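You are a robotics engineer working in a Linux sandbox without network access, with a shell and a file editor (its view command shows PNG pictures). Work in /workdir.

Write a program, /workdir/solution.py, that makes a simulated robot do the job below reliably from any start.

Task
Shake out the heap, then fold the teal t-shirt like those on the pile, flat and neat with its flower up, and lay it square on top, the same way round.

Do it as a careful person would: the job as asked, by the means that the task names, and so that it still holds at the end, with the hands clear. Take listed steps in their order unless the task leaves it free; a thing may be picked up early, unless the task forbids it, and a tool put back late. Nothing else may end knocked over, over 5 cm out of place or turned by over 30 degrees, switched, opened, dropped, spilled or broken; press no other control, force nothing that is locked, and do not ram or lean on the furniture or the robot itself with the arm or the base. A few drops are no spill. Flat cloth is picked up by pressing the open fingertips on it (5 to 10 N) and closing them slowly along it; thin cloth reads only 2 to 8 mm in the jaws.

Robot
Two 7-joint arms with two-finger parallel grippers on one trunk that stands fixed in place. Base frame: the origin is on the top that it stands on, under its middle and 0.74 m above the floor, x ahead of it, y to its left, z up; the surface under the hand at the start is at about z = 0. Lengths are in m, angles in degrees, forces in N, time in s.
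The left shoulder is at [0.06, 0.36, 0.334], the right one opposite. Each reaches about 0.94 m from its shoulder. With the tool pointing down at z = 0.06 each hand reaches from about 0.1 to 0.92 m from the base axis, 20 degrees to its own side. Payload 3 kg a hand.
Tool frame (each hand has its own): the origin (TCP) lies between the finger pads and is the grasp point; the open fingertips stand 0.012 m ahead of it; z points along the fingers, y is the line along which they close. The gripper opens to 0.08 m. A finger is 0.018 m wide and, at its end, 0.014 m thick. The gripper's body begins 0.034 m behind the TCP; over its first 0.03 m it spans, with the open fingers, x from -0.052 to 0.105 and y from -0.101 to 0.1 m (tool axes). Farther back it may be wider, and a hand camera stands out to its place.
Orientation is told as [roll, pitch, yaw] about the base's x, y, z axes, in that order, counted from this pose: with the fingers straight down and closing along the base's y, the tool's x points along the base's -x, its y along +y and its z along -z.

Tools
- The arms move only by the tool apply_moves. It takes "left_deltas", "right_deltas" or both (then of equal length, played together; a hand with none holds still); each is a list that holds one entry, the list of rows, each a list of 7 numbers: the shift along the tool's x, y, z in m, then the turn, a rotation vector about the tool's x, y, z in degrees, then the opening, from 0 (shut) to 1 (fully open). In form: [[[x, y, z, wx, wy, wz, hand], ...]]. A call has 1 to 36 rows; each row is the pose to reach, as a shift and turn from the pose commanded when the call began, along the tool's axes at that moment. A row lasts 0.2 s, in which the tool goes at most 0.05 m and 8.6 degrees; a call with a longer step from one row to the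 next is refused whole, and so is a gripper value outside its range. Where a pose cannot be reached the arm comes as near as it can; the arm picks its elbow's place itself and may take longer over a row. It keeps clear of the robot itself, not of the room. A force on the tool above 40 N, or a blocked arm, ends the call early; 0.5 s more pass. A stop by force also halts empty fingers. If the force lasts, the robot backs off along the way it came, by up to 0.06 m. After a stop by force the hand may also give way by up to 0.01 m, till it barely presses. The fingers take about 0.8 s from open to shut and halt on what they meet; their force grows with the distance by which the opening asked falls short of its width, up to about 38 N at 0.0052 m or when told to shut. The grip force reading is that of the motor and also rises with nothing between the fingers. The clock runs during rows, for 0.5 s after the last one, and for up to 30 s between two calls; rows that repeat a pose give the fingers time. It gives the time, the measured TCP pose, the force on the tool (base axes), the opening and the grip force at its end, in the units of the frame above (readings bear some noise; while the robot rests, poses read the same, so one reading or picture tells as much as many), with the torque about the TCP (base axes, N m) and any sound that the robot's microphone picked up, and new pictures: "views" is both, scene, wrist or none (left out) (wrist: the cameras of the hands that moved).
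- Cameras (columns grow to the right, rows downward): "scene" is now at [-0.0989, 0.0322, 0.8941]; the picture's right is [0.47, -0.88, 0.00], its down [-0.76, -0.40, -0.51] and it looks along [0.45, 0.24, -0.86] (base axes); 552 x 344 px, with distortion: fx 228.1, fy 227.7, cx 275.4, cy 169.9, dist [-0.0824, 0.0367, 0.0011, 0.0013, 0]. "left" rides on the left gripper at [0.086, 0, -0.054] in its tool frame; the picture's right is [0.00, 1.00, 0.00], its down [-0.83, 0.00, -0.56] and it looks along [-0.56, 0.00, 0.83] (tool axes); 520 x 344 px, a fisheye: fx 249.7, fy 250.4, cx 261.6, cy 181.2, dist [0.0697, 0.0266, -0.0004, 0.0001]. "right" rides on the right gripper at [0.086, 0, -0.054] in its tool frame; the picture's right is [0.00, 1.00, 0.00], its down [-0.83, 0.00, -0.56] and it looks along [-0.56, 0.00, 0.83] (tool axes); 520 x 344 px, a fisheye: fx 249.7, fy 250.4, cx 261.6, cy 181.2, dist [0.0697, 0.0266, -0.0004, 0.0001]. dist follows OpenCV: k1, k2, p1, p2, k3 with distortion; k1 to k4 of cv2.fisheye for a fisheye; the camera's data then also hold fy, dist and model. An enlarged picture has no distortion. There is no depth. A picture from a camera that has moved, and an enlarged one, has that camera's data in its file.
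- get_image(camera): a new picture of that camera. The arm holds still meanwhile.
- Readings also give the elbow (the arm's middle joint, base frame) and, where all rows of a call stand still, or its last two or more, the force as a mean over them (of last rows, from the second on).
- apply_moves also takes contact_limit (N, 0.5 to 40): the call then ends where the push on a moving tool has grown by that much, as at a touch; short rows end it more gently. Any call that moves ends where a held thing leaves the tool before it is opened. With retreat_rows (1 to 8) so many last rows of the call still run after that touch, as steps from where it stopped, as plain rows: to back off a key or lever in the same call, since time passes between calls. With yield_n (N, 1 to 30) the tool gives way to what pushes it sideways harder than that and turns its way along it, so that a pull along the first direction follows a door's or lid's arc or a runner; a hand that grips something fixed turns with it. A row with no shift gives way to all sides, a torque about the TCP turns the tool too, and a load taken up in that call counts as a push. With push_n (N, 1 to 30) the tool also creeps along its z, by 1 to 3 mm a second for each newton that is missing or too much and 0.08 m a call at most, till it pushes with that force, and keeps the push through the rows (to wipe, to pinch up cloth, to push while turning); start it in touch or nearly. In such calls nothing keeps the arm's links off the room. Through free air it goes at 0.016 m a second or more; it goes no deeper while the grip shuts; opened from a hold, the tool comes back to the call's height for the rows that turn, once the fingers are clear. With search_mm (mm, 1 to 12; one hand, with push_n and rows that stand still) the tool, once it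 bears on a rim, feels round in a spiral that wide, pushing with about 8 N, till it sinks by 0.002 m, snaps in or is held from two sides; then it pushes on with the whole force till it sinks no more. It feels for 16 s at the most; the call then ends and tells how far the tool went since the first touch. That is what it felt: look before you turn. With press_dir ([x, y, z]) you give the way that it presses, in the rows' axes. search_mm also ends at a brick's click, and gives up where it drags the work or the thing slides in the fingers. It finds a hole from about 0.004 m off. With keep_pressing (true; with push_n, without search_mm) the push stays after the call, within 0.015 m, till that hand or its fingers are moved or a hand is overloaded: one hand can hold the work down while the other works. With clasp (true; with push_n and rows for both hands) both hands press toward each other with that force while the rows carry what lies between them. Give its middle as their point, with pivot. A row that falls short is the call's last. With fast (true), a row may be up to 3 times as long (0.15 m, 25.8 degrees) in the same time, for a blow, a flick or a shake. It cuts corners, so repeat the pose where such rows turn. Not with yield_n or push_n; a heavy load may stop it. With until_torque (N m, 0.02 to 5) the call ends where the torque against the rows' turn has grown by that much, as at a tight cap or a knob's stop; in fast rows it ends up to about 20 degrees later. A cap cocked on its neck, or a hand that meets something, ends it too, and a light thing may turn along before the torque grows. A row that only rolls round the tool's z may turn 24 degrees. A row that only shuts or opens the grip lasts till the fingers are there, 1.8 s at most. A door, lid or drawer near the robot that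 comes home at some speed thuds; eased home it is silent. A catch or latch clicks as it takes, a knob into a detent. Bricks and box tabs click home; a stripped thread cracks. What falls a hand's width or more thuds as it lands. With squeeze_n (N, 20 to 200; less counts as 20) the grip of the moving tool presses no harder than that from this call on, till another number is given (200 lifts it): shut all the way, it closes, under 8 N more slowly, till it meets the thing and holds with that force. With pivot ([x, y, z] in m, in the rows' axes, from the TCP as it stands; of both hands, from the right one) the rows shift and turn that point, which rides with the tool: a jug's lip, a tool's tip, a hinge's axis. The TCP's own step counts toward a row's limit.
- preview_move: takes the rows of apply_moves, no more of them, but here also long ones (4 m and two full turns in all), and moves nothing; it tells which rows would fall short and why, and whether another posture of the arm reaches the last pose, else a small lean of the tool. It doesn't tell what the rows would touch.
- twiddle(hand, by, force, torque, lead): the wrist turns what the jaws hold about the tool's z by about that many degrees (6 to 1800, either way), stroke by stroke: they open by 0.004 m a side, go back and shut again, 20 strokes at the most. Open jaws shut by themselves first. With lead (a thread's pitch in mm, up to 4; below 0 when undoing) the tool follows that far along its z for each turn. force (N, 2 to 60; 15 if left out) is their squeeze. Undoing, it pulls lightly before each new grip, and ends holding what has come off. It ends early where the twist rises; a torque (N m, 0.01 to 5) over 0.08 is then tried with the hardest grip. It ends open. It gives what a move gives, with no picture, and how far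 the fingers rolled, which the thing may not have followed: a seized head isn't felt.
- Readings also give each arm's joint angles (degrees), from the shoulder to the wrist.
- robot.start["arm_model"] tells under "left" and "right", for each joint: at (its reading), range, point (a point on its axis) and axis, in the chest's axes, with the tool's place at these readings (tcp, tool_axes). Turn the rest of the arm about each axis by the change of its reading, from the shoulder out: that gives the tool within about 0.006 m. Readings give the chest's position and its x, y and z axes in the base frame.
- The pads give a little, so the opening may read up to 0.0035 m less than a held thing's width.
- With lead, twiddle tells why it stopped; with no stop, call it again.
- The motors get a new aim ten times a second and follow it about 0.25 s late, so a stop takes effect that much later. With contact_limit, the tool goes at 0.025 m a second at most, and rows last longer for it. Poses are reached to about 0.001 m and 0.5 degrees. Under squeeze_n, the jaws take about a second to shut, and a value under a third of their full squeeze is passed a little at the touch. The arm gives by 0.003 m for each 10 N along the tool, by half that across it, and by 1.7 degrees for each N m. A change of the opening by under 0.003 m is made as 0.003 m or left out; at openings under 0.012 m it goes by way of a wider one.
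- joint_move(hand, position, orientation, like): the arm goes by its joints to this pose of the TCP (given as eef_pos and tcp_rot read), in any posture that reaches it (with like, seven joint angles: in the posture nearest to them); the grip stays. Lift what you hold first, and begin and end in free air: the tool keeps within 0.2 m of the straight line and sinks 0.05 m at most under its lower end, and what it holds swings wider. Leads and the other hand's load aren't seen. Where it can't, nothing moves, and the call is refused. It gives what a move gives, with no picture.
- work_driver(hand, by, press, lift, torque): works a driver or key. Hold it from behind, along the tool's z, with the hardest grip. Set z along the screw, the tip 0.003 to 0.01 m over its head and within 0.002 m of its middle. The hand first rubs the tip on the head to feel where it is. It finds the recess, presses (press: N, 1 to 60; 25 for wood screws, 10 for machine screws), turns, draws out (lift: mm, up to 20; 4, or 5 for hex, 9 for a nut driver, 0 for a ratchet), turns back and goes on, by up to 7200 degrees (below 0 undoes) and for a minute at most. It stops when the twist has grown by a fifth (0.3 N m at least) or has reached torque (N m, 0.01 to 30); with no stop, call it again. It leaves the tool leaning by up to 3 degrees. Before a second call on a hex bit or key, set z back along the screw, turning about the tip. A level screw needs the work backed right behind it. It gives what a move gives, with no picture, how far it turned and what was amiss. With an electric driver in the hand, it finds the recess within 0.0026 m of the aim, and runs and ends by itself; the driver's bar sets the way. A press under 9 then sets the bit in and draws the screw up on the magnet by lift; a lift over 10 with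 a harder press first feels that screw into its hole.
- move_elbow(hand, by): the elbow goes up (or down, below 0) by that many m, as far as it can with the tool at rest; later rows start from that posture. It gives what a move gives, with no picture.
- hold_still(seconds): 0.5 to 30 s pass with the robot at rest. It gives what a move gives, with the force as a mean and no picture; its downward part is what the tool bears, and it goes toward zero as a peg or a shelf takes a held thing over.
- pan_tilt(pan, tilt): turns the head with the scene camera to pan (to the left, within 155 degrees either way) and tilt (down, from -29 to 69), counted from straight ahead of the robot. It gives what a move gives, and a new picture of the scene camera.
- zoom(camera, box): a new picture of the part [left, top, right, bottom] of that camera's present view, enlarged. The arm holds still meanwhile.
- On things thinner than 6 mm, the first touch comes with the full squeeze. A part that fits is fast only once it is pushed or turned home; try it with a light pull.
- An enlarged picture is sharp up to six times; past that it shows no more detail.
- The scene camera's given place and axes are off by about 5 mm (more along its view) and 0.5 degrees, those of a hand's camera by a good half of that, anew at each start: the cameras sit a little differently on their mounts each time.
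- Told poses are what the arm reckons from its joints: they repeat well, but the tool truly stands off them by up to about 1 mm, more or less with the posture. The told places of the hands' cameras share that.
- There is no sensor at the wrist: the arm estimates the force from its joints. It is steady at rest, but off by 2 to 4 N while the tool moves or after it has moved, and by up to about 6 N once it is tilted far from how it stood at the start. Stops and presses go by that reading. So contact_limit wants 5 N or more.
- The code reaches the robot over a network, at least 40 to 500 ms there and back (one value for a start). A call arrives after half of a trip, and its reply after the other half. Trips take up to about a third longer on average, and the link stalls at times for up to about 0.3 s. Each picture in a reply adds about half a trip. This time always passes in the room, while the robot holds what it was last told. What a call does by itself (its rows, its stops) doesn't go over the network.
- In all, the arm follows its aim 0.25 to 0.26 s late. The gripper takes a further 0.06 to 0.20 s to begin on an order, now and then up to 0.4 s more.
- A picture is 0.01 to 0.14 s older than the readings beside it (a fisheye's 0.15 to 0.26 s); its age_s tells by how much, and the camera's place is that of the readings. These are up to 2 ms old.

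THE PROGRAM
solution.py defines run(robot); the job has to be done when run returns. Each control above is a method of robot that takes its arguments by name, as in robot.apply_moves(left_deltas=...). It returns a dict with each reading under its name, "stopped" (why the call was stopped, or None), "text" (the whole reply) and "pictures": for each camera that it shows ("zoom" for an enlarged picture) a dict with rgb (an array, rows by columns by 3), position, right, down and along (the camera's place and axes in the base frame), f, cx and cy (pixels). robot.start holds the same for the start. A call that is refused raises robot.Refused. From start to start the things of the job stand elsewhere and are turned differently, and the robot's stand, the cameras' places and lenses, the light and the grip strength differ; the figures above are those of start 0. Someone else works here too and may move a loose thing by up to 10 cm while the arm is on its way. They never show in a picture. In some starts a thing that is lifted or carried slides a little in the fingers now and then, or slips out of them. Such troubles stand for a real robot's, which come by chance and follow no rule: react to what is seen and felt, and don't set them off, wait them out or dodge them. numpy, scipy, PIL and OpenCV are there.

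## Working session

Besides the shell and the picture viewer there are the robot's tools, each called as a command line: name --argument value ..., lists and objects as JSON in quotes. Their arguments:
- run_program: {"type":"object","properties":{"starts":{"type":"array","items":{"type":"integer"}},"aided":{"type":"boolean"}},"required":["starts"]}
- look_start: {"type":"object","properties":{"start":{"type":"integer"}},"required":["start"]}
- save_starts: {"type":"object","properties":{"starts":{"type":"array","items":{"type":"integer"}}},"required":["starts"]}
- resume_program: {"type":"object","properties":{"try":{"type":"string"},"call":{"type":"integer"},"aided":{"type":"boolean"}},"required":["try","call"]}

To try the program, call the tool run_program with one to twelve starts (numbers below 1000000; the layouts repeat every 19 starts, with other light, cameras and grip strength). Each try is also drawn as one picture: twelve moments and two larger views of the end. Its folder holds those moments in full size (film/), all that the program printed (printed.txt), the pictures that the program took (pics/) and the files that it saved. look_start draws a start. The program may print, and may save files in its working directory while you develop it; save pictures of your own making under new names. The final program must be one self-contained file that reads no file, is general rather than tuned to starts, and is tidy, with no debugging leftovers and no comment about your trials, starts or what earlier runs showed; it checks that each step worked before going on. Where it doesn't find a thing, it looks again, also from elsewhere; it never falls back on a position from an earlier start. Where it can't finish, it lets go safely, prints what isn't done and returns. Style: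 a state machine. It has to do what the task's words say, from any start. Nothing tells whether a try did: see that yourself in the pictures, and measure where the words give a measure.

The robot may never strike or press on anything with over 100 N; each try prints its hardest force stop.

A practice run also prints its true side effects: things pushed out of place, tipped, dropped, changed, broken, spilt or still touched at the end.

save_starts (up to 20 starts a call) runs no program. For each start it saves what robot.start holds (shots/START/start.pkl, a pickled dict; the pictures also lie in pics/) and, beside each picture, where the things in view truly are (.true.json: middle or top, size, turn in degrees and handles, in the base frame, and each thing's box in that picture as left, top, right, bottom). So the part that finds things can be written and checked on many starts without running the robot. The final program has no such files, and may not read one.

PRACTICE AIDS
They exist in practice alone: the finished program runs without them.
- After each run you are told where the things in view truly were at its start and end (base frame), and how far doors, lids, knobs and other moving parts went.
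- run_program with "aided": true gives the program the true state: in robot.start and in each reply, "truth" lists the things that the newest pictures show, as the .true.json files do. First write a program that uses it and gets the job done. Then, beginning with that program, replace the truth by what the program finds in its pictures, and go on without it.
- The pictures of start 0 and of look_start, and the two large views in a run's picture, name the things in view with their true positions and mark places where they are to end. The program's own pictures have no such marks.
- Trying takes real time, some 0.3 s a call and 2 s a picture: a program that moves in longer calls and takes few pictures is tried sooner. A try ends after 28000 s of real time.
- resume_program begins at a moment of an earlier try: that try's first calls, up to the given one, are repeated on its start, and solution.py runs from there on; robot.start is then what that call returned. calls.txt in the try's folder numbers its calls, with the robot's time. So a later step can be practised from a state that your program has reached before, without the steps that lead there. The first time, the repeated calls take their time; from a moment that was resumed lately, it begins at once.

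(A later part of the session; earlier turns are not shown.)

```bash
cd /workdir; cat src/p2.py
```

```text
# ---------------------------------------------------------------- the arms and the room

# Balls round an upright arm: link, then ahead of its base, toward the other arm, up, and radius.
HULL = np.array([
    (0, 0, 0, 0.05, 0.09), (0, 0, 0, 0.15, 0.07), (1, 0, 0, 0.24, 0.06), (1, 0, -0.07, 0.334, 0.062),
    (2, 0, 0.07, 0.334, 0.062), (2, 0, 0, 0.45, 0.06), (2, 0, 0, 0.52, 0.06), (3, 0, 0, 0.58, 0.058),
    (3, 0.082, 0.055, 0.65, 0.058), (4, 0.082, -0.055, 0.65, 0.058), (4, 0, 0, 0.73, 0.06),
    (5, 0, 0, 0.81, 0.058), (5, 0, 0.045, 0.86, 0.05), (5, 0, 0.08, 0.91, 0.035), (5, 0, 0.09, 0.97, 0.035),
    (5, 0, 0.075, 1.034, 0.052), (6, 0, 0, 1.034, 0.05), (6, -0.088, 0, 0.995, 0.05),
    (6, -0.088, 0, 1.05, 0.05), (7, -0.088, 0, 1.11, 0.047), (7, -0.088, 0.075, 1.175, 0.031),
    (7, -0.088, -0.075, 1.175, 0.031), (7, -0.088, 0.028, 1.173, 0.033), (7, -0.088, -0.028, 1.173, 0.033),
    (7, -0.002, 0, 1.18, 0.025)])
LINK, RADIUS = HULL[:, 0].astype(int), HULL[:, 4]
TRUNK, WRIST = LINK <= 2, HULL[:, 3] > 0.95
MAST = np.array([(0.04, 0, 0.0, 0.045)] + [(-0.02 - 0.1 * z, 0, z, 0.035) for z in np.arange(0.05, 0.9, 0.08)])


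def gap(a, radii_a, b, radii_b):
    """The least room between two sets of balls."""
    distance = np.linalg.norm(a[..., :, None, :] - b[..., None, :, :], axis=-1)
    return (distance - radii_a[:, None] - radii_b).min((-2, -1))


class Arm:
    """A kinematic model of one arm that works on many postures at once."""

    def __init__(self, start, hand):
        model = start["arm_model"][hand]
        chest, axes = np.array(start["chest position"]), np.array(start["chest axes"])
        self.zero = np.array(model["at"], float)
        self.low, self.high = np.array(model["range"], float).T
        self.points = chest + np.array(model["point"]) @ axes
        self.spins = np.array([unit(a) for a in np.array(model["axis"]) @ axes])
        self.cross = [np.cross(np.eye(3), a) for a in self.spins]
        self.tcp, self.tool = chest + np.array(model["tcp"]) @ axes, (np.array(model["tool_axes"]) @ axes).T
        self.shoulder = self.points[0, :2]
        turns, shifts = self.links(np.zeros((1, 7)))
        upright = HULL[:, 1:4] * [1, -SIDE[hand], 1] + at(self.shoulder, 0.0)
        self.hull = np.einsum("bji,bj->bi", turns[0, LINK], upright - shifts[0, LINK])

    def links(self, q):
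        angles = np.radians(q - self.zero)[..., None, None]
        turns, shifts = [np.tile(np.eye(3), (len(q), 1, 1))], [np.zeros((len(q), 3))]
        for i, k in enumerate(self.cross):
            pivot = turns[-1] @ self.points[i] + shifts[-1]
            turns.append(turns[-1] @ (np.eye(3) + np.sin(angles[:, i]) * k + (1 - np.cos(angles[:, i])) * (k @ k)))
            shifts.append(pivot - turns[-1] @ self.points[i])
        return np.stack(turns, 1), np.stack(shifts, 1)

    def balls(self, q):
        turns, shifts = self.links(q)
        return np.einsum("nbij,bj->nbi", turns[:, LINK], self.hull) + shifts[:, LINK]

    def solve(self, q, places, axes, rounds=5):
        """The postures nearest to q that reach the poses, and by how much they fall short."""
        for left in range(rounds, -1, -1):
            turns, shifts = self.links(q)
            tcp = turns[:, 7] @ self.tcp + shifts[:, 7]
            twist = Rotation.from_matrix(axes @ (turns[:, 7] @ self.tool).transpose(0, 2, 1)).as_rotvec()
            error = np.hstack([places - tcp, 0.3 * twist])
            if left == 0 or np.abs(error).max() < 0.001:
                return q, np.linalg.norm(error, axis=1)
            spins = np.einsum("nkij,kj->nki", turns[:, :7], self.spins)
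            pivots = np.einsum("nkij,kj->nki", turns[:, :7], self.points) + shifts[:, :7]
            jacobian = np.concatenate([np.cross(spins, tcp[:, None] - pivots), 0.3 * spins], -1)
            for _ in range(2):
                square = jacobian.transpose(0, 2, 1) @ jacobian + 1e-4 * np.eye(6)
                step = np.degrees(jacobian @ np.linalg.solve(square, error[..., None]))[..., 0]
                jacobian[((q <= self.low + 1) & (step < 0)) | ((q >= self.high - 1) & (step > 0))] = 0
            step *= np.minimum(1, 20 / (np.abs(step).max(1, keepdims=True) + 1e-9))
            q = np.clip(q + step, self.low + 1, self.high - 1)


@dataclass
class Room:
    """What the arms have to keep off: walls at the far and the left edge, a sill, the top, the pile."""

    far: float = math.inf
    left: float = math.inf
    pile: Frame = None
    pile_top: float = 0.0

    def bounds(self):
        return Frame(np.array([-0.12, self.left - 0.8]), AHEAD[:2], self.far + 0.12, 1.6)

    def to_walls(self, balls):
        x, y, z = np.moveaxis(balls, -1, 0)
        sill = np.hypot(np.maximum(self.far - 0.055 - x, 0), np.maximum(np.abs(z - 0.171) - 0.016, 0))
        return (np.minimum(np.minimum(self.far - x, self.left - y), sill) - RADIUS).min(-1)

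    def to_ground(self, balls):
        room = balls[..., 2]
        if self.pile:
            room = np.minimum(room, np.hypot(self.pile.outside(balls), np.maximum(room - self.pile_top, 0)))
        return (room - RADIUS)[..., ~TRUNK].min(-1)


class Rig:
    """The two arms: tracks their poses, vets ways for them and turns those into rows.

    A way is a list of (place, axes, opening) in the base frame, where None or a missing entry
    keeps the value before; the hands pass the points of their ways in step.
    """

    def __init__(self, robot):
        self.robot = robot
        self.now = robot.start
        self.room = Room()
        self.arms = {h: Arm(robot.start, h) for h in HANDS}
        self.pose = {h: self.measured(h) for h in HANDS}
        self.grip = {h: 1.0 if self.width(h) > 0.015 else 0.0 for h in HANDS}

    def measured(self, hand):
        turned = Rotation.from_euler("xyz", self.now[hand + "_tcp_rot"], degrees=True).as_matrix()
        return np.array(self.now[hand + "_eef_pos"], float), turned @ TOOL_DOWN

    def place(self, hand):
        return self.pose[hand][0].copy()

    def axes(self, hand):
        return self.pose[hand][1]

    def joints(self, hand):
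        return np.array(self.now[hand + "_joint angles"], float)

    def width(self, hand):
        return self.now[hand + "_gripper_width"]

    def holds(self, hand):
        return self.grip[hand] == 0.0 and self.width(hand) > 0.0008

    def call(self, tool, **options):
        try:
            reply = getattr(self.robot, tool)(**options)
        except self.robot.Refused as refusal:
            raise Trouble(f"{tool} was refused ({refusal})") from refusal
        if "left_eef_pos" in reply:
            self.now = reply
        return reply

    def picture(self, camera):
        return self.call("get_image", camera=camera)["pictures"][camera]

    def head_view(self, pan, tilt):
        return self.call("pan_tilt", pan=float(pan), tilt=float(tilt))["pictures"]["scene"]

    def close_view(self):
        return self.call("zoom", camera="scene", box=[76, 0, 476, 280])["pictures"]["zoom"]

    def knots(self, hand, way, count):
        knots = [(*self.pose[hand], self.grip[hand])]
        for point in list(way) + [()] * (count - len(way)):
            knots.append(tuple(o if n is None else n for o, n in zip(knots[-1], (*point, None, None, None))))
        return knots

    def rehearse(self, offers):
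        """For each hand and each of its ways: the hull along it, the room that it has, and its strain."""
        count = max(len(way) for ways in offers.values() for way in ways)
        tracks, steps = {}, np.ones(count)
        for hand in HANDS:
            knots = [self.knots(hand, way, count) for way in offers.get(hand, [[]])]
            places, axes = (np.array([[k[i] for k in way] for way in knots], float) for i in (0, 1))
            spins = Rotation.from_matrix((axes[:, :-1].swapaxes(2, 3) @ axes[:, 1:]).reshape(-1, 3, 3))
            spins = spins.as_rotvec().reshape(len(knots), count, 3)
            tracks[hand] = places, axes, spins
            steps = np.max([steps, np.linalg.norm(np.diff(places, axis=1), axis=2).max(0) / 0.06,
                            np.linalg.norm(spins, axis=2).max(0) / 0.35], 0)
        results = {}
        for hand, (places, axes, spins) in tracks.items():
            arm, q = self.arms[hand], np.tile(self.joints(hand), (len(places), 1))
            postures, misses = [], []
            for i, n in enumerate(np.ceil(steps).astype(int)):
                for s in np.arange(1, n + 1) / n:
                    q, miss = arm.solve(q, (1 - s) * places[:, i] + s * places[:, i + 1],
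                                        axes[:, i] @ Rotation.from_rotvec(s * spins[:, i]).as_matrix())
                    postures.append(q)
                    misses.append(miss)
            q = np.stack(postures, 1)
            balls = arm.balls(q.reshape(-1, 7)).reshape(len(q), -1, len(HULL), 3)
            room = np.min([self.room.to_walls(balls) - 0.015,
                           gap(balls[:, :, WRIST], RADIUS[WRIST], balls[:, :, TRUNK], RADIUS[TRUNK]) - 0.02,
                           gap(balls[:, :, WRIST], RADIUS[WRIST], MAST[:, :3], MAST[:, 3]) - 0.01,
                           3 * self.room.to_ground(balls), 0.05 - 15 * np.stack(misses, 1)], 0).min(1)
            travel = np.minimum(q - arm.low, arm.high - q).min((1, 2))
            results[hand] = balls, room, 2 * np.maximum(12 - travel, 0)
        return results

    def choose(self, offers):
        """Of the (cost, way) offered for each hand, the cheapest ways that leave room; None if there are none."""
        results = self.rehearse({h: [way for _, way in o] for h, o in offers.items()})
        shortlist = {}
        for hand, (_, room, strain) in results.items():
            if hand in offers:
                cost = np.array([c for c, _ in offers[hand]]) + strain + 600 * np.maximum(0.02 - room, 0)
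                shortlist[hand] = [(cost[i], i) for i in np.argsort(cost) if room[i] >= 0][:40]
            else:
                shortlist[hand] = [(0.0, 0)]
        best, least = None, math.inf
        for (cost_l, i), (cost_r, j) in sorted(itertools.product(*shortlist.values()), key=lambda p: p[0][0] + p[1][0]):
            if cost_l + cost_r >= least:
                break
            room = gap(results["left"][0][i], RADIUS, results["right"][0][j], RADIUS).min() - 0.03
            cost = cost_l + cost_r + 600 * max(0.025 - room, 0)
            if room >= 0 and cost < least:
                best, least = {"left": i, "right": j}, cost
        return best and {h: offers[h][best[h]][1] for h in offers}

    def safe(self, ways):
        results = self.rehearse({h: [way] for h, way in ways.items()})
        between = gap(results["left"][0][0], RADIUS, results["right"][0][0], RADIUS).min()
        return between > 0.012 and all(results[h][1][0] > -0.015 for h in ways)

    def rows(self, ways, speed, ease):
        """The poses along the ways, one for each row, with gentler ends for a greater ease."""
        count = max(len(way) for way in ways.values())
        knots = {h: self.knots(h, way, count) for h, way in ways.items()}
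        spins = {h: [Rotation.from_matrix(a[1].T @ b[1]).as_rotvec() for a, b in zip(k, k[1:])] for h, k in knots.items()}
        times = np.cumsum([0.0] + [
            max(max(0.2, np.linalg.norm(np.subtract(k[i + 1][0], k[i][0])) / (0.2 * speed),
                    np.linalg.norm(spins[h][i]) / (0.2 * max(0.72, 2.9 * speed))) for h, k in knots.items())
            for i in range(count)])
        steps = math.ceil(times[-1])
        paths = {h: [] for h in ways}
        for t in np.cumsum(np.convolve(np.full(steps, times[-1] / steps), np.full(ease, 1 / ease))):
            i = min(int(np.searchsorted(times, t, "right")) - 1, count - 1)
            s = min(1.0, (t - times[i]) / (times[i + 1] - times[i]))
            for h, k in knots.items():
                paths[h].append((np.add(k[i][0], s * np.subtract(k[i + 1][0], k[i][0])),
                                 k[i][1] @ Rotation.from_rotvec(s * spins[h][i]).as_matrix(), k[i + 1][2]))
        return paths

    def play(self, paths, **options):
        """Runs equally long lists of poses, one a row, and checks that the hands arrive with their loads."""
        loaded = [h for h, path in paths.items() if self.holds(h) and path[-1][2] == 0.0]
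        for first in range(0, len(next(iter(paths.values()))), 36):
            parts = {h: path[first:first + 36] for h, path in paths.items()}
            rows = {}
            for hand, part in parts.items():
                p0, r0 = self.pose[hand]
                rows[hand + "_deltas"] = [[
                    [*map(float, r0.T @ (p - p0)), *map(float, Rotation.from_matrix(r0.T @ r).as_rotvec(degrees=True)),
                     float(opening)] for p, r, opening in part]]
            stopped = self.call("apply_moves", **rows, **options)["stopped"]
            pressed, astray = "push_n" in options, []
            for hand, part in parts.items():
                p, r, self.grip[hand] = part[-1]
                off = np.linalg.norm(self.measured(hand)[0] - p)
                self.pose[hand] = self.measured(hand) if stopped or pressed or off > 0.008 else (p, r)
                if off > 0.03 and not pressed:
                    astray.append(hand)
            if stopped:
                raise Trouble(f"a move was stopped ({stopped})")
            if astray:
                raise Trouble(f"the {astray[0]} hand did not get to its place")
            if not all(self.holds(h) for h in loaded):
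                raise Trouble("the shirt slipped out of the fingers")

    def move(self, ways, speed=0.245, ease=2, rest=0, **options):
        if not self.safe(ways):
            raise Trouble("there is no room for a move")
        if speed > 0.245:
            options["fast"] = True
        self.play({h: p + p[-1:] * rest for h, p in self.rows(ways, speed, ease).items()}, **options)

    def set_jaws(self, hands, opening):
        self.play({h: [(*self.pose[h], opening / JAW)] for h in hands})

    def settle_posture(self, hand):
        """Brings an arm whose elbow has wandered back to its upright posture, with the tool where it is."""
        place, axes = self.pose[hand]
        azimuth = -SIDE[hand] * angle_of(place[:2] - self.arms[hand].shoulder)
        seed = np.array([[azimuth, -25.0, 0.0, 140.0, 0.0, 65.0, azimuth]])
        upright = self.arms[hand].solve(seed, place[None], axes[None], 20)[0][0]
        if np.abs(upright - self.joints(hand)).max() > 15:
            angles = Rotation.from_matrix(axes @ TOOL_DOWN).as_euler("xyz", degrees=True)
            self.call("joint_move", hand=hand, position=place.tolist(), orientation=angles.tolist(), like=upright.tolist())
            self.pose[hand] = self.measured(hand)
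```

```bash
cd /workdir; sed -n 1,420p src/p3.py
```

```text
# ---------------------------------------------------------------- the job

BODY_LENGTH = 0.44
SLEEVE_SPAN = 0.41
LEANS = [np.zeros(2)] + [size * heading(way) for size in (12, 24) for way in range(0, 360, 45)]


class Missed(Trouble):
    """A pinch came up empty; the shirt lies as it did."""


class Job:
    """The state machine: each state does one step, checks it and returns the next state."""

    def __init__(self, robot):
        self.rig = Rig(robot)
        self.room = self.rig.room
        self.middle = 0.0
        self.holder = None
        self.passes = self.spreads = 0
        self.grips = None
        self.toward = -AHEAD[:2]
        self.shirt = self.patch = self.packet = None
        self.sides_left = []

    def run(self):
        state, troubles, misses = self.survey, 0, 0
        while state:
            try:
                state, misses = state(), 0
            except Trouble as trouble:
                print(f"{state.__name__}: {trouble}")
                troubles += 1
                if troubles > 12:
                    return self.give_up()
                misses += 1
                if not isinstance(trouble, Missed) or misses > 2:
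                    state = self.recover
        print("The shirt lies folded on the pile.")

    # ------------------------------------------------------------ ways and looks

    def home(self, hand):
        return np.array([0.42, 0.36 * SIDE[hand] + (self.middle if hand == "right" else 0.0), 0.36]), down()

    def backed_off(self, place, axes):
        return place - 0.07 * axes[:, 2], axes

    def way_home(self, hand, place, axes):
        return [self.backed_off(place, axes), self.home(hand)]

    def attitude(self, hand, place, yaw, extra):
        """Fingers down as far as can be: the wrist leans out near the shoulder and back near the far edge."""
        out = place[:2] - self.rig.arms[hand].shoulder
        lean = unit(out) * np.interp(np.linalg.norm(out), [0.15, 0.2, 0.27, 0.34, 0.72, 0.86], [42, 33, 18, 0, 0, -22])
        lean[0] -= np.interp(self.room.far - place[0], [0.05, 0.21], [32, 0])
        return leaning(yaw, lean + extra)

    def best(self, offers, purpose):
        ways = self.rig.choose(offers)
        if ways is None:
            raise Trouble(f"there is no room to {purpose}")
        return ways

    def park(self, hands=HANDS):
        rig = self.rig
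        hands = [h for h in hands if np.linalg.norm(rig.place(h) - self.home(h)[0]) > 0.01]
        ways = {}
        for h in hands:
            place, axes = rig.pose[h]
            if place[2] < 0.15:
                place = self.backed_off(place, axes)[0]
            spin = wrap(yaw_of(axes)) / 2
            via = (place + self.home(h)[0]) / 2
            ways[h] = [(cost, [(place,), (via + shift, turned), (*self.home(h), 1.0)]) for cost, shift, turned in (
                (0, 0, self.blend(axes, down(), 0.5)), (10, 0, down(spin)), (10, 0, down(wrap(spin + 180))),
                (20, 0.12 * UP - 0.05 * AHEAD, axes), (20, 0.12 * UP - 0.05 * AHEAD, down(spin)))]
        together = ways and rig.choose(ways)
        if together:
            rig.move(together, speed=0.4)
        else:
            for h in sorted(hands, key=lambda h: rig.choose({h: ways[h]}) is None):
                rig.move(self.best({h: ways[h]}, "draw the hands back"), speed=0.4)
        for h in hands:
            rig.settle_posture(h)

    @staticmethod
    def blend(a, b, share):
        return a @ Rotation.from_rotvec(share * Rotation.from_matrix(a.T @ b).as_rotvec()).as_matrix()

    def overhead(self, spot, height, yaws=(90, -90)):
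        """A hand camera's picture of a spot from above, after which that hand goes home."""
        rig = self.rig
        for hand in sorted(HANDS, key=lambda h: abs(np.linalg.norm(spot[:2] - rig.arms[h].shoulder) - 0.45)):
            offers = []
            for yaw, tilt in itertools.product(yaws, (22, 10, 34, 46, -2)):
                axes = down(yaw, tilt)
                sight = axes @ turn(ACROSS, -22)[:, 2]
                place = spot + sight * height / sight[2] - axes @ HAND_CAMERA
                offers.append((abs(tilt - 22) + 0.02 * abs(yaw + 45 * SIDE[hand]), [(place, axes, 1.0), self.home(hand)]))
            way = rig.choose({hand: offers})
            if way:
                rig.move({hand: way[hand][:1]}, speed=0.4, rest=1)
                pic = rig.picture(hand)
                self.park([hand])
                return pic
        raise Trouble("there is no room to look from above")

    def look_at_shirt(self, x, height=0.52):
        """The shirt as it lies about x ahead in the middle of the free top."""
        spot = np.array([x, self.middle, 0.0])
        for _ in range(2):
            found = patches(self.overhead(spot, height), 0.006, self.room.bounds(), self.room.pile)
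            if found and found[0].whole:
                return found[0]
            spot, height = at(found[0].centre, 0.0) if found else spot, height + 0.06
        raise Trouble("the shirt is not to be seen")

    def look_at_folded(self, spot):
        """The folded shirt that lies on top near a spot, and the picture's patch of it; None if there is none."""
        for height in (0.34, 0.44):
            pic = self.overhead(spot, height, range(-150, 181, 30))
            for patch in patches(pic, spot[2], self.room.bounds()):
                if np.linalg.norm(patch.centre - spot[:2]) < 0.25 and as_folded(patch):
                    return as_folded(patch), patch
        return None

    # ------------------------------------------------------------ pinching and laying

    def pinch_offers(self, hand, spot, yaws, then, floor=0.0):
        """Ways to a pinch with the jaws across each (cost, yaw), tilted as need be, that go on with then(axes)."""
        offers = []
        for (cost, yaw), tilt in itertools.product(yaws, (0, 10, -10, 20, -20, 30, 40)):
            axes = down(yaw, tilt)
            place = at(spot, floor + tip_height(axes))
            offers.append((cost + 0.5 * abs(tilt), [self.backed_off(place, axes), (place, axes)] + then(hand, axes)))
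        return offers

    @staticmethod
    def yaws_across(direction, skews=(0, 12, -12, 24, -24)):
        """(cost, yaw) for jaws that close along a direction, either way round."""
        return [(abs(skew), wrap(angle_of(direction) + flip + skew)) for flip in (90, -90) for skew in skews]

    def pinch(self, ways, opening, shifts=None, thickness=0.008):
        """Presses the open fingertips on the cloth at each way's second point and closes them slowly along it."""
        rig, share = self.rig, opening / JAW
        starts = {h: (way[1][0] + thickness * UP, way[1][1]) for h, way in ways.items()}
        rig.move({h: [(*way[0], share)] for h, way in ways.items()}, speed=0.4)
        rig.move({h: [start] for h, start in starts.items()}, speed=0.2)
        paths = {}
        for hand, (place, axes) in starts.items():
            shift = at(shifts[hand], 0.0) if shifts else 0.001 * axes[:, 0]
            closing = [(place + shift * min(1, k / 4) + 0.0003 * (k % 2) * axes[:, 0], axes, max(0.0, share * (1 - k / 4)))
                       for k in range(1, 7)]
            paths[hand] = [(place, axes, share)] * 5 + closing
        rig.play(paths, push_n=7)
        if not all(rig.holds(h) for h in ways):
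            self.let_go(list(ways))
            raise Missed("a pinch came up empty")

    def let_go(self, hands, opening=0.028):
        self.rig.set_jaws(hands, opening)
        self.rig.move({h: [self.backed_off(*self.rig.pose[h])] for h in hands}, speed=0.2)
        self.park(hands)

    @staticmethod
    def laying_curve(first, last, depth):
        """Places for a held edge that set the hanging cloth's low end down at first and draw it out to last."""
        shares = ((0.0, 1.08), (0.02, 1.0), (0.125, 0.84), (0.45, 0.51), (0.775, 0.19), (1.0, 0.0))
        return [first + along * (last - first) + (0.025 + high * (depth - 0.025)) * UP for along, high in shares]

    def laying(self, span, depth, first, last, lift=()):
        """The two hands' ways, by the places of lift, to hang the cloth at x = first and lay it out to x = last."""
        offers = {}
        for hand in HANDS:
            y, held = self.middle + SIDE[hand] * span / 2, yaw_of(self.rig.axes(hand))
            curve = self.laying_curve(np.array([first, y, 0.0]), np.array([last, y, 0.0]), depth)
            offers[hand] = []
            for twist, extra in itertools.product((0, 25, -25, 50, -50, 80, -80), LEANS):
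                way = [(p[hand],) for p in lift] + [(p, self.attitude(hand, p, held + twist, extra)) for p in curve]
                offers[hand].append((0.3 * abs(twist) + 0.5 * np.linalg.norm(extra), way + self.way_home(hand, *way[-1])))
        ways = self.best(offers, "lay the shirt out")
        hang = len(lift) + 1
        return {h: w[:hang] for h, w in ways.items()}, {h: w[hang:-2] for h, w in ways.items()}

    def lay(self, ways):
        self.rig.move(ways, speed=0.2, ease=3)
        self.grips = {h: self.rig.place(h)[:2] for h in HANDS}
        self.let_go(HANDS, 0.04)

    def shake(self, hands):
        rig = self.rig
        rises = (-0.08, -0.08, 0.0, 0.0, -0.08, -0.08, 0.0, 0.0)
        rig.play({h: [(rig.place(h) + rise * UP, rig.axes(h), 0.0) for rise in rises] for h in hands}, fast=True)

    @staticmethod
    def arc(start, end, axes, top):
        """The way over which a flap is turned from start to end."""
        return [(at(start + (0.5 - 0.5 * math.cos(math.pi * s)) * (end - start),
                    0.014 + 0.011 * s + top * abs(math.sin(math.pi * s)) ** 0.8), axes)
                for s in (0.15, 0.3, 0.5, 0.7, 0.85, 1.0)]

    # ------------------------------------------------------------ states: finding things

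    def survey(self):
        """Measures the top's edges and finds the pile."""
        rig, room = self.rig, self.room
        self.park()
        views = []
        for pan, tilt in ((45, 58), (0, 62), (25, 45), (-35, 62), (70, 62)):
            views.append(rig.head_view(pan, tilt))
            far, left = table_edges(views)
            if left and len(views) > 1:
                break
        else:
            raise Trouble("the edges of the top are not to be seen")
        room.far, room.left = far, left
        seen = [p for pic in views for p in patches(pic, 0.04, room.bounds())]
        seen.sort(key=lambda p: (as_folded(p) is None, -p.centre[1]))
        spots = [p.centre for p in seen if as_folded(p)][:1]
        if not spots and left > 0.65:
            spots.append(np.array([0.2, 0.55]))
        for spot in spots + [p.centre for p in seen] + [np.array([0.45, y]) for y in np.arange(-0.4, left - 0.15, 0.3)]:
            if self.measure_pile(spot):
                self.middle = min(0.0, room.pile.corners()[:, 1].min() - 0.215)
                return self.grab
        raise Trouble("the pile is not to be seen")

    def measure_pile(self, spot):
        """Finds the pile near a spot, and its height from two views of the flower."""
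        room = self.room
        found = self.look_at_folded(at(spot, room.pile_top or 0.04))
        if found and not room.pile_top:
            top = self.flower_height(*found)
            if top is None:
                return False
            room.pile_top = top
            found = self.look_at_folded(at(found[1].centre, top))
        if found:
            room.pile = found[0]
        return bool(found)

    def flower_height(self, frame, patch):
        first = patch.pic
        out = unit(patch.centre - first["position"][:2] + 0.03 * AHEAD[:2])
        for shift in (0.13 * AHEAD[:2], -0.13 * out, 0.13 * left_of(out), -0.13 * left_of(out)):
            second = self.look_at_folded(at(patch.centre + shift, patch.z))
            if second and np.linalg.norm(second[1].pic["position"] - first["position"]) > 0.08:
                views = patch, second[1]
                origins = [p.pic["position"] for p in views]
                point, miss = crossing(origins, [unit(at(p.flower(), p.z) - o) for p, o in zip(views, origins)])
                if miss < 0.008 and 0.005 < point[2] < 0.15:
                    return point[2]
        return None

    def find_shirt(self):
        """Where to take hold of the loose shirt, and the height of what it lies on."""
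        room = self.room
        for pan, tilt in ((0, 62), (45, 58), (-40, 62)):
            found = patches(self.rig.head_view(pan, tilt), 0.03, room.bounds(), room.pile)
            if found and found[0].area > 0.005:
                break
        spots = [at(p.centre, 0.03) for p in found[:1]] + [at(room.pile.point(0.12), 0.03), np.array([0.4, self.middle, 0.03])]
        for spot in spots:
            found = patches(self.overhead(spot, 0.42, range(-150, 181, 30)), 0.03, room.bounds(), room.pile)
            if found and found[0].area > 0.003:
                return found[0].thickest(), 0.0
        return room.pile.point(room.pile.length / 2), room.pile_top

    # ------------------------------------------------------------ states: shaking out

    def hang_place(self, z):
        return np.array([min(0.45, self.room.far - 0.29), self.middle, z])

    def grab(self):
        """Takes the heap by its top, or else pinches the shirt wherever it lies."""
        rig = self.rig
        self.park()
        spot, floor = self.find_shirt()
        yaws = [(0.1 * abs(yaw), yaw) for yaw in range(-150, 181, 30)]
        for hand in sorted(HANDS, key=lambda h: abs(np.linalg.norm(spot - rig.arms[h].shoulder) - 0.52)):
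            offers = self.pinch_offers(hand, spot, yaws, lambda h, axes: [(at(spot, 0.25),), self.home(h)], floor + 0.02)
            ways = rig.choose({hand: [(cost, [(at(spot, 0.2), way[1][1])] + way[1:]) for cost, way in offers]})
            if ways:
                break
        else:
            raise Trouble("the shirt lies out of reach")
        above, (_, axes) = ways[hand][:2]
        rig.move({hand: [above]}, speed=0.4, rest=1)
        found = patches(rig.picture(hand), floor + 0.04, self.room.bounds(), None if floor else self.room.pile)
        if not any(p.covers(spot[None])[0] for p in found):
            raise Missed("the shirt is no longer under the hand")
        if self.holder is None:
            rig.move({hand: [(at(spot, floor + 0.055),)]})
            rig.set_jaws([hand], 0.0)
        if not rig.holds(hand):
            low = at(spot, floor + tip_height(axes)), axes
            self.pinch({hand: [self.backed_off(*low), low]}, 0.05, thickness=0.015)
        self.holder = hand
        return self.hang

    def hang(self):
        """Lifts what one hand holds over the free top and shakes it."""
        rig, hand = self.rig, self.holder
        place, top = rig.place(hand), self.hang_place(0.66)
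        up = at(place, max(place[2], 0.3))
        via = at((place + top) / 2 + [0.03, 0, 0], max(place[2], 0.5))
        offers = [(0.1 * abs(wrap(yaw - yaw_of(rig.axes(hand)))) + 0.2 * abs(yaw + 45 * SIDE[hand]),
                   [(up,), (via, self.blend(rig.axes(hand), down(yaw), 0.5)), (top, down(yaw))])
                  for yaw in range(-90, 91, 30)]
        rig.move(self.best({hand: offers}, "lift the shirt"), speed=0.35, ease=4)
        self.shake([hand])
        rig.head_view(angle_of(top + 0.1 * AHEAD), 50)
        self.passes = self.spreads = 0
        return self.take_lowest

    def take_lowest(self):
        """The free hand takes the lowest tip of the hanging shirt."""
        rig, hand = self.rig, OTHER[self.holder]
        grip, scene = rig.place(self.holder), rig.close_view()
        outline = hanging_outline(scene, grip)
        if outline is None or not rig.holds(self.holder):
            raise Trouble("nothing hangs from the hand")
        low = np.clip(on_plane(scene, outline, grip, AHEAD)[:, 2].min() + 0.04, grip[2] - 0.45, grip[2] - 0.2)
        for rise in (0.0, 0.09, -0.06, 0.04):
            offers = []
            for azimuth, pitch in itertools.product((105, 90, 120, 75, 60), (15, 0, -12)):
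                axes = level(-azimuth * SIDE[hand], pitch)
                stand = at(grip, low + rise + 0.003 * (15 - pitch)) - 0.19 * axes[:, 2] * [1, 1, 0]
                step = 0.05 * axes[:, 1] * np.sign(axes[0, 1])
                offers.append((0.2 * abs(azimuth - 100) + 0.6 * (15 - pitch),
                               [(stand + step, axes, 1.0), (stand - step,), (at(grip, low),)]))
            way = rig.choose({hand: offers})
            if way is None:
                continue
            views = []
            for point in way[hand][:2]:
                rig.move({hand: [point]}, speed=0.4, rest=1, views="wrist")
                views.append(rig.now["pictures"][hand])
            tip = lowest_tip(rig.close_view(), *views, grip)
            if tip is not None and self.take_tip(hand, tip):
                self.passes += 1
                self.reach = grip[2] - tip[2]
                if self.passes > 5:
                    raise Trouble("the shirt does not come to hang by its corners")
                return self.spread_by_corners if self.passes > 1 and self.reach > 0.385 else self.pass_over
        raise Trouble("the lowest tip was not caught")

    def take_tip(self, hand, tip):
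        rig = self.rig
        offers = []
        for azimuth, pitch in itertools.product((105, 90, 120, 75, 60), (15, 0, -12)):
            axes = level(-azimuth * SIDE[hand], pitch)
            change = Rotation.from_matrix(rig.axes(hand).T @ axes).magnitude()
            offers.append((30 * change, [(tip - 0.09 * axes[:, 2], axes), (tip + 0.003 * axes[:, 2],)]))
        way = rig.choose({hand: offers})
        if way is None:
            return False
        rig.move(way, ease=1)
        rig.set_jaws([hand], 0.0)
        if not rig.holds(hand):
            rig.move({hand: [(rig.place(hand) - 0.14 * rig.axes(hand)[:, 2], None, 1.0)]})
        return rig.holds(hand)

    def pass_over(self):
        """The lower hand rises with its tip, and the upper one lets go."""
        rig, old, new = self.rig, self.holder, OTHER[self.holder]

        def beside(hand, out, z):
            return self.hang_place(z) + out * SIDE[hand] * ACROSS

        offers = {old: [], new: []}
        for azimuth in (100, 85, 115, 70):
            cost, lets, takes = 0.3 * abs(azimuth - 100), -azimuth * SIDE[old], -azimuth * SIDE[new]
            offers[old].append((cost, [(beside(old, 0.13, 0.58), level(lets, -50)), (beside(old, 0.12, 0.63), level(lets, -10))]))
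            offers[new].append((cost, [(beside(new, 0.07, 0.53), level(takes, 0)), (beside(new, 0.0, 0.78), level(takes, -20))]))
        rig.move(self.best(offers, "change hands"), speed=0.35, ease=3)
        rig.set_jaws([old], JAW)
        self.holder = new
        rig.move({old: [(beside(old, 0.21, 0.58),), (beside(old, 0.2, 0.42),)]}, speed=0.35, rest=2)
        return self.take_lowest

    # ------------------------------------------------------------ states: spreading

    def spread_by_corners(self):
        """Draws the two held corners apart and lays the shirt out, so that its free sleeve trails."""
        rig, span = self.rig, self.reach + 0.05
        first = min(0.58, self.room.far - 0.15)
        halfway = {h: np.array([first - 0.08, self.middle + SIDE[h] * (span / 2 - 0.04), 0.45]) for h in HANDS}
        rig.move(self.best({h: [(0.3 * abs(azimuth - 100), [(halfway[h], level(-azimuth * SIDE[h], -50))])
                                for azimuth in (100, 115, 130, 85, 70)] for h in HANDS}, "open the shirt"), speed=0.35)
        hang, lay = self.laying(span, 0.28, first, max(0.25, first - 0.29))
        rig.move(hang, speed=0.3, ease=3)
        self.lay(lay)
        return self.examine

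    def examine(self):
        """Looks for the hem at the trailing end of what was laid out, or else for the free sleeve."""
        self.patch = self.look_at_shirt(self.grips["left"][0] + 0.14)
        self.toward = -AHEAD[:2]
        self.shirt = as_body(self.patch, self.toward, 0.16)
        self.spreads += 1
        if self.spreads > 4:
            raise Trouble("the hem does not come to lie open")
        return self.spread_by_hem if self.shirt else self.spread_by_sleeves

    def spread_by_sleeves(self):
        """Pinches the trailing tip and the held corner that is farther from it, and lays the shirt out by them."""
        patch = self.patch or self.look_at_shirt(self.grips["left"][0] + 0.14)
        self.patch = None
        tip = patch.edge[np.argmax(patch.edge[:, 0])]
        keeper = max(HANDS, key=lambda h: np.linalg.norm(self.grips[h] - tip))
        held = patch.edge[np.argmax(patch.edge[:, 1] * SIDE[keeper] - 0.5 * np.abs(patch.edge[:, 0] - self.grips[keeper][0]))]
        spots = {h: p + 0.025 * patch.inward(p) for h, p in ((keeper, held), (OTHER[keeper], tip))}
        span = min(SLEEVE_SPAN, np.linalg.norm(spots["left"] - spots["right"]) + 0.05)
        first = min(0.62, self.room.far - 0.1)
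        lift = [{h: at(spots[h], 0.1) for h in HANDS},
                {h: np.array([0.43, self.middle + SIDE[h] * (span / 2 - 0.02), 0.33]) for h in HANDS}]
```

```bash
cd /workdir; sed -n 421,900p src/p3.py; cat dev/build.py dev/hook2.py dev/r1.py | cut -c1-220
```

```text
        yaws = [(0.15 * abs(yaw), yaw) for yaw in range(-90, 91, 30)]
        ways = self.best({h: self.pinch_offers(h, spots[h], yaws, lambda h, axes: [(p[h],) for p in lift]) for h in HANDS},
                         "pinch the sleeves")
        self.pinch(ways, 0.04)
        hang, lay = self.laying(span, 0.35, first, max(0.22, first - 0.36), lift)
        self.rig.move(hang, speed=0.3, ease=3, rest=2)
        self.lay(lay)
        return self.examine

    def spread_by_hem(self):
        """Hangs the shirt by its hem, shakes it, and lays it out so that the flower is underneath."""
        rig = self.rig
        patch, shirt = self.patch, self.shirt
        self.patch = None
        if patch is None:
            patch = self.look_at_shirt(shirt.point(0.15)[0])
            shirt = self.shirt = as_body(patch, shirt.along, 0.16)
            if shirt is None:
                raise Trouble("the hem does not lie open")
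        spots = []
        for edge, inward in zip(patch.sides(shirt, 0.03), (0.028, -0.028)):
            spots.append(shirt.point(patch.end(shirt, edge + inward) + 0.018, edge + inward))
        spots = dict(zip(HANDS, sorted(spots, key=lambda p: -p[1])))
        span = np.linalg.norm(spots["left"] - spots["right"])
        far, near = self.room.far - 0.095, min(0.2 - 0.3 * self.middle, self.room.far - 0.495)
        show = min(0.52, self.room.far - 0.17)
        lift = [{h: at(spots[h] + 0.05 * shirt.along, 0.12) for h in HANDS},
                {h: np.array([show, self.middle + SIDE[h] * span / 2, 0.54]) for h in HANDS}]
        yaws = [(cost, yaw) for cost, yaw in self.yaws_across(left_of(shirt.along)) if abs(yaw) < 90]
        ways = self.best({h: self.pinch_offers(h, spots[h], yaws, lambda h, axes: [(lift[0][h],), (lift[1][h], down(yaw_of(axes)))])
                          for h in HANDS}, "pinch the hem")
        self.pinch(ways, 0.04)
        rig.move({h: way[2:] for h, way in ways.items()}, ease=3)
        self.shake(HANDS)
        if self.flower_shows():
            first, last = min(far, near + 0.4), near
        else:
            first, last = min(far, near + 0.42) - 0.4, min(far, near + 0.42)
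        hang, lay = self.laying(span, BODY_LENGTH - 0.015, first, last)
        rig.move(hang, ease=4, rest=2)
        self.lay(lay)
        self.toward = AHEAD[:2] * np.sign(first - last)
        return self.check_flat

    def flower_shows(self):
        """Whether the shirt that hangs by its hem turns its flower to the robot."""
        grip = (self.rig.place("left") + self.rig.place("right")) / 2
        pic = self.rig.close_view()
        outline = hanging_outline(pic, grip)
        if outline is None:
            raise Trouble("nothing hangs from the hands")
        pixels = printed(pic, outline)
        if len(pixels) == 0:
            return False
        off = on_plane(pic, pixels, grip, AHEAD) - (grip - 0.29 * UP)
        near = (np.abs(off[:, 1]) < 0.07) & (np.abs(off[:, 2]) < 0.12)
        return near.sum() > 0.01 * cv2.contourArea(outline)

    def check_flat(self):
        """Checks that the shirt lies face down at its full length, with the collar in the middle."""
        patch = self.patch = self.look_at_shirt(self.grips["left"][0] + 0.21 * self.toward[0])
        shirt = self.shirt = as_body(patch, self.toward, 0.2)
        self.spreads += 1
        if shirt is None or self.spreads > 6:
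            raise Trouble("the shirt does not come to lie flat")
        us, vs = shirt.local(patch.edge)
        neck = vs[us > shirt.length - 0.025]
        neck = (neck.min() + neck.max()) / 2
        shoulders = np.ptp(patch.sides(shirt, shirt.length - 0.08))
        if patch.flower_area > 0.0006 or shirt.length < BODY_LENGTH - 0.025 or abs(neck) > 0.03 or shoulders < 0.28:
            return self.spread_by_hem
        shirt.along = unit(shirt.point(shirt.length, neck) - shirt.origin)
        self.sides_left = [1.0, -1.0]
        return self.fold_side

    # ------------------------------------------------------------ states: folding

    def crease(self, u):
        """How far from the middle the side folds run: they close in toward the hem, so that the flaps meet there."""
        return np.interp(u, [0.0, self.shirt.length], [self.shirt.width / 4 - 0.002, self.room.pile.width / 2 + 0.004])

    def fold_side(self):
        """Folds one side in, by its hem corner and its sleeve."""
        shirt, side = self.shirt, self.sides_left[0]
        centre = shirt.point(shirt.length / 2)[0]
        patch = self.patch or self.look_at_shirt(centre)
        self.patch = None
        inward = -side * left_of(shirt.along)
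        folds = []
        for u in (0.03, shirt.length - 0.105):
            edge = side * patch.sides(shirt, u)[side > 0]
            spot = shirt.point(u, side * (edge - 0.018))
            folds.append((spot, spot + 0.012 * inward, shirt.point(u, side * (2 * self.crease(u) - edge + 0.03))))
        folds.sort(key=lambda fold: fold[0][0])
        outer = "left" if inward[1] < 0 else "right"
        for order in ((OTHER[outer], outer), (outer, OTHER[outer])):
            plan = dict(zip(order, folds))

            def over(hand, axes):
                _, start, end = plan[hand]
                way = self.arc(start, end, axes, 0.35 * np.linalg.norm(end - start))
                return way + self.way_home(hand, *way[-1])

            ways = self.rig.choose({h: self.pinch_offers(h, plan[h][0], self.yaws_across(inward), over) for h in HANDS})
            if ways:
                break
        else:
            raise Trouble("there is no room to fold the side")
        self.pinch(ways, 0.035, {h: 0.012 * inward for h in HANDS})
        self.rig.move({h: way[2:-2] for h, way in ways.items()}, speed=0.15)
        self.let_go(HANDS)
        self.patch = self.look_at_shirt(centre)
        steps = np.linspace(0.03, shirt.length - 0.05, 12)
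        errors = [side * self.patch.sides(shirt, u)[side > 0] - self.crease(u) for u in steps]
        if np.abs(errors).max() > 0.025:
            raise Trouble("a side fold is not straight")
        self.sides_left.pop(0)
        return self.fold_side if self.sides_left else self.fold_half

    def fold_half(self):
        """Folds the hem up to the collar."""
        shirt = self.shirt
        patch = self.patch or self.look_at_shirt(shirt.point(shirt.length / 2)[0])
        self.patch = None
        across = np.mean(patch.sides(shirt, 0.03))
        spot = shirt.point(patch.end(shirt, across) + 0.018, across)
        start = spot + 0.012 * shirt.along
        end = shirt.point(shirt.local(patch.edge)[0].max() - 0.04, np.mean(patch.sides(shirt, shirt.length - 0.06)))

        def over(hand, axes, extra):
            last = self.attitude(hand, at(end, 0.0), yaw_of(axes), -extra * AHEAD[:2])
            way = self.arc(start, end, axes, 0.36 * np.linalg.norm(end - start))
            way = [(p, self.blend(axes, last, min(1.0, (k + 1) / 4))) for k, (p, _) in enumerate(way)]
            return way + self.way_home(hand, *way[-1])

        for hand in sorted(HANDS, key=lambda h: -np.linalg.norm(shirt.point(0.2) - self.rig.arms[h].shoulder)):
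            ways = self.rig.choose({hand: [
                (cost + 0.5 * extra, way) for extra in (0, 12, 24)
                for cost, way in self.pinch_offers(hand, spot, self.yaws_across(shirt.along), partial(over, extra=extra))]})
            if ways:
                break
        else:
            raise Trouble("there is no room to fold the hem over")
        self.pinch(ways, 0.035, {hand: 0.012 * shirt.along}, 0.012)
        self.rig.move({hand: ways[hand][2:-2]}, speed=0.18)
        self.let_go([hand])
        return self.carry

    # ------------------------------------------------------------ states: stacking

    def carry(self):
        """Checks the packet and brings it to the pile."""
        room = self.room
        if not self.measure_pile(room.pile.point(room.pile.length / 2)):
            raise Trouble("the pile is not to be seen")
        patch = self.look_at_shirt(self.shirt.point(0.33)[0], 0.42)
        packet = patch.box(self.shirt.along)
        fits = abs(packet.length - room.pile.length - 0.01) < 0.03 and abs(packet.width - room.pile.width - 0.006) < 0.03
        if not fits or patch.area < 0.78 * packet.length * packet.width:
            raise Trouble("the packet is not as neat as those on the pile")
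        self.lay_on_pile(packet, -packet.along, 0.0)
        return self.check_stack

    def lay_on_pile(self, packet, facing, floor, aim=0.0):
        """Hangs the packet by its fold, turns its flower from facing to the pile's collar, and lays it down."""
        rig, pile, top = self.rig, self.room.pile, self.room.pile_top
        spot, depth = packet.point(0.015), packet.length - 0.015
        last = pile.point((pile.length - packet.length) / 2 + 0.02) + aim
        curve = self.laying_curve(at(last + depth * pile.along, top), at(last, top), depth)
        rise = [at(packet.point(0.07), floor + 0.13), at(packet.point(0.15), floor + 0.25)]
        spin = wrap(angle_of(pile.along) - angle_of(facing))
        spins = [spin] if abs(spin) < 90 else [spin, spin - math.copysign(360, spin)]
        for hand in sorted(HANDS, key=lambda h: abs(np.linalg.norm(last - rig.arms[h].shoulder) - 0.45)):
            shoulder = rig.arms[hand].shoulder
            ends = rise[-1][:2] - shoulder, curve[0][:2] - shoulder
            swing = [at(shoulder + heading((1 - s) * angle_of(ends[0]) + s * angle_of(ends[1]))
                        * max(0.33, (1 - s) * np.linalg.norm(ends[0]) + s * np.linalg.norm(ends[1])), top + 0.3)
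                     for s in (0.1, 0.4, 0.7)]
            offers = []
            for total, lean in itertools.product(spins, (0, 10, 20)):
                def onward(hand, axes):
                    way = [(p, axes) for p in rise]
                    way += [(p, turn(UP, s * total) @ axes) for p, s in zip(swing, (0.1, 0.45, 0.8))]
                    way += [(p, turn(at(left_of(last - shoulder), 0.0), lean * k / 5) @ turn(UP, total) @ axes)
                            for k, p in enumerate(curve)]
                    return way + [self.backed_off(*way[-1])]

                yaws = [(cost + lean, yaw) for cost, yaw in self.yaws_across(packet.along)]
                offers += self.pinch_offers(hand, spot, yaws, onward, floor)
            ways = rig.choose({hand: offers})
            if ways:
                break
        else:
            raise Trouble("there is no room to bring the packet to the pile")
        self.pinch(ways, 0.05, {hand: 0.008 * packet.along}, 0.015)
        rig.move({hand: ways[hand][2:8]}, speed=0.22, ease=4, rest=3)
        rig.move({hand: ways[hand][8:-1]}, speed=0.12, ease=3)
        self.let_go([hand], 0.04)

    def check_stack(self):
        pile = self.room.pile
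        self.look_at_folded(at(pile.point(pile.length / 2), self.room.pile_top + 0.02))
        return None

    # ------------------------------------------------------------ states: trouble

    def recover(self):
        """Goes on from one hand's hold of the shirt, or from wherever it lies."""
        rig = self.rig
        self.patch = None
        holding = [h for h in HANDS if rig.holds(h)]
        free = [h for h in HANDS if h not in holding[:1]]
        rig.set_jaws(free, JAW)
        self.park(free)
        if self.room.pile is None:
            return self.survey
        if holding:
            self.holder = holding[0]
            return self.hang
        return self.grab

    def give_up(self):
        try:
            self.rig.set_jaws(HANDS, JAW)
            self.park()
        except Trouble as trouble:
            print(f"The hands could not be drawn back: {trouble}")
        print("Not done: the shirt does not lie folded on the pile.")


def run(robot):
    Job(robot).run()
import sys,re
s=open('src/p1.py').read()+open('src/p2.py').read()+open('src/p3.py').read()
if len(sys.argv)>1:
    body=s[s.index('# ------------------------------------------------------------ states'):]
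    states=[n for n in re.findall(r'    def (\w+)\(self\):',body) if n not in ('find_shirt','flower_shows','give_up')]
    s+='\n_STATES=%r\n'%states+open('dev/hook2.py').read()
    for f in sys.argv[1:]:
        if f!='-': s+=open(f).read()
open('solution.py','w').write(s)
compile(s,'solution.py','exec')


import time as _time, json as _json, builtins as _b
_T0 = _time.time()
_call = Rig.call
_LOG = open('log.txt', 'w')
_N = [0]
def _r(x):
    if isinstance(x, (np.ndarray, np.floating, float)): return np.round(x, 3).tolist()
    if isinstance(x, Frame): return 'Frame(%s %.0fdeg %.3fx%.3f)' % (np.round(x.origin, 3).tolist(), angle_of(x.along), x.length, x.width)
    if isinstance(x, dict): return {k: _r(v) for k, v in x.items()}
    if isinstance(x, (list, tuple)): return [_r(v) for v in x]
    return x
def log(*a):
    _b.print(*[_r(x) for x in a], file=_LOG, flush=True)
def print(*a):
    _b.print(*a); log('PRINT', *a)
def _traced(self, tool, **o):
    r = _call(self, tool, **o)
    _N[0] += 1
    if 'left_eef_pos' in r and tool not in ('get_image', 'pan_tilt'):
        f = lambda v: ' '.join('%.3f' % x for x in v)
        g = lambda v: ' '.join('%.0f' % x for x in v)
        notes = [l[:420] for l in r['text'].split('\n') if any(w in l for w in ('leant', 'stopped', 'short', 'sound', 'thud', 'could not', 'near as', 'reach', 'slower', 'longer'))]
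        n = len((o.get('left_deltas') or o.get('right_deltas') or [[]])[0])
        log('#%d %s n=%d t=%.1f w=%.0f' % (_N[0], tool[:5], n, r['t'], _time.time() - _T0),
              *['| %s %s F %s w %.4f q %s' % (h[0], f(r[h + '_eef_pos']), ' '.join('%.1f' % x for x in r[h + '_contact_force']), r[h + '_gripper_width'], g(r[h + '_joint angles'])) for h in HANDS if h + '_deltas' in o or
    t = [t for t in r.get('truth') or [] if t['name'] == 'teal t-shirt']
    if t and r.get('pictures'):
        log('#%d TRUE' % _N[0], _json.dumps({k: v for k, v in t[0].items() if k not in ('name', 'box', 'boxes', 'centre')}, separators=(',', ':')))
    return r
Rig.call = _traced
def _state(name):
    f = getattr(Job, name)
    def g(self):
        log('STATE', name, 'after call', _N[0], 'wall %.0f' % (_time.time() - _T0))
        return f(self)
    g.__name__ = name
    setattr(Job, name, g)
for _n in _STATES: _state(_n)
def _logged(name, show=lambda a, r: r):
    f = globals()[name]
    def g(*a, **k):
        r = f(*a, **k); log('  ', name, show(a, r)); return r
    globals()[name] = g
_logged('table_edges'); _logged('as_body', lambda a, r: (r, 'flower', a[0].flower_area * 1e4, 'area', a[0].area)); _logged('lowest_tip')
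_logged('as_folded', lambda a, r: (r, a[0].flower(), a[0].flower_area * 1e4, a[0].area))

_MODEL={'left': {'at': [-14.09, -29.87, -1.03, 146.25, -0.49, 63.62, -14.73], 'range': [[-164.0, 164.0], [-99.0, 99.0], [-164.0, 164.0], [6.0, 174.0], [-164.0, 164.0], [-33.0, 179.0], [-209.0, 119.0]], 'point': [[0.06, 0
def run(robot):
    robot.start.setdefault('arm_model', _MODEL)
    job = Job(robot); job.room.far, job.room.left = 0.745, 0.845
    job.park()
    job.measure_pile(np.array([0.2, 0.55])); log('PILE', job.room.pile, job.room.pile_top)
    job.grips = {'left': np.array([0.25, 0.13])}; job.toward = AHEAD[:2]
    lg = job.let_go
    def let_go(hands, *a):
        job.rig.call('zoom', camera='scene', box=[130, 90, 420, 300]); lg(hands, *a)
        job.rig.call('zoom', camera='scene', box=[160, 105, 390, 290])
    job.let_go = let_go
    mv = job.rig.move
    def move(ways, **k):
        mv(ways, **k)
        if k.get('rest') == 3: job.rig.head_view(45, 55)
    job.rig.move = move
    state = job.check_flat
    while state: state = state()
    job.rig.call('zoom', camera='scene', box=[160, 105, 390, 290])
```

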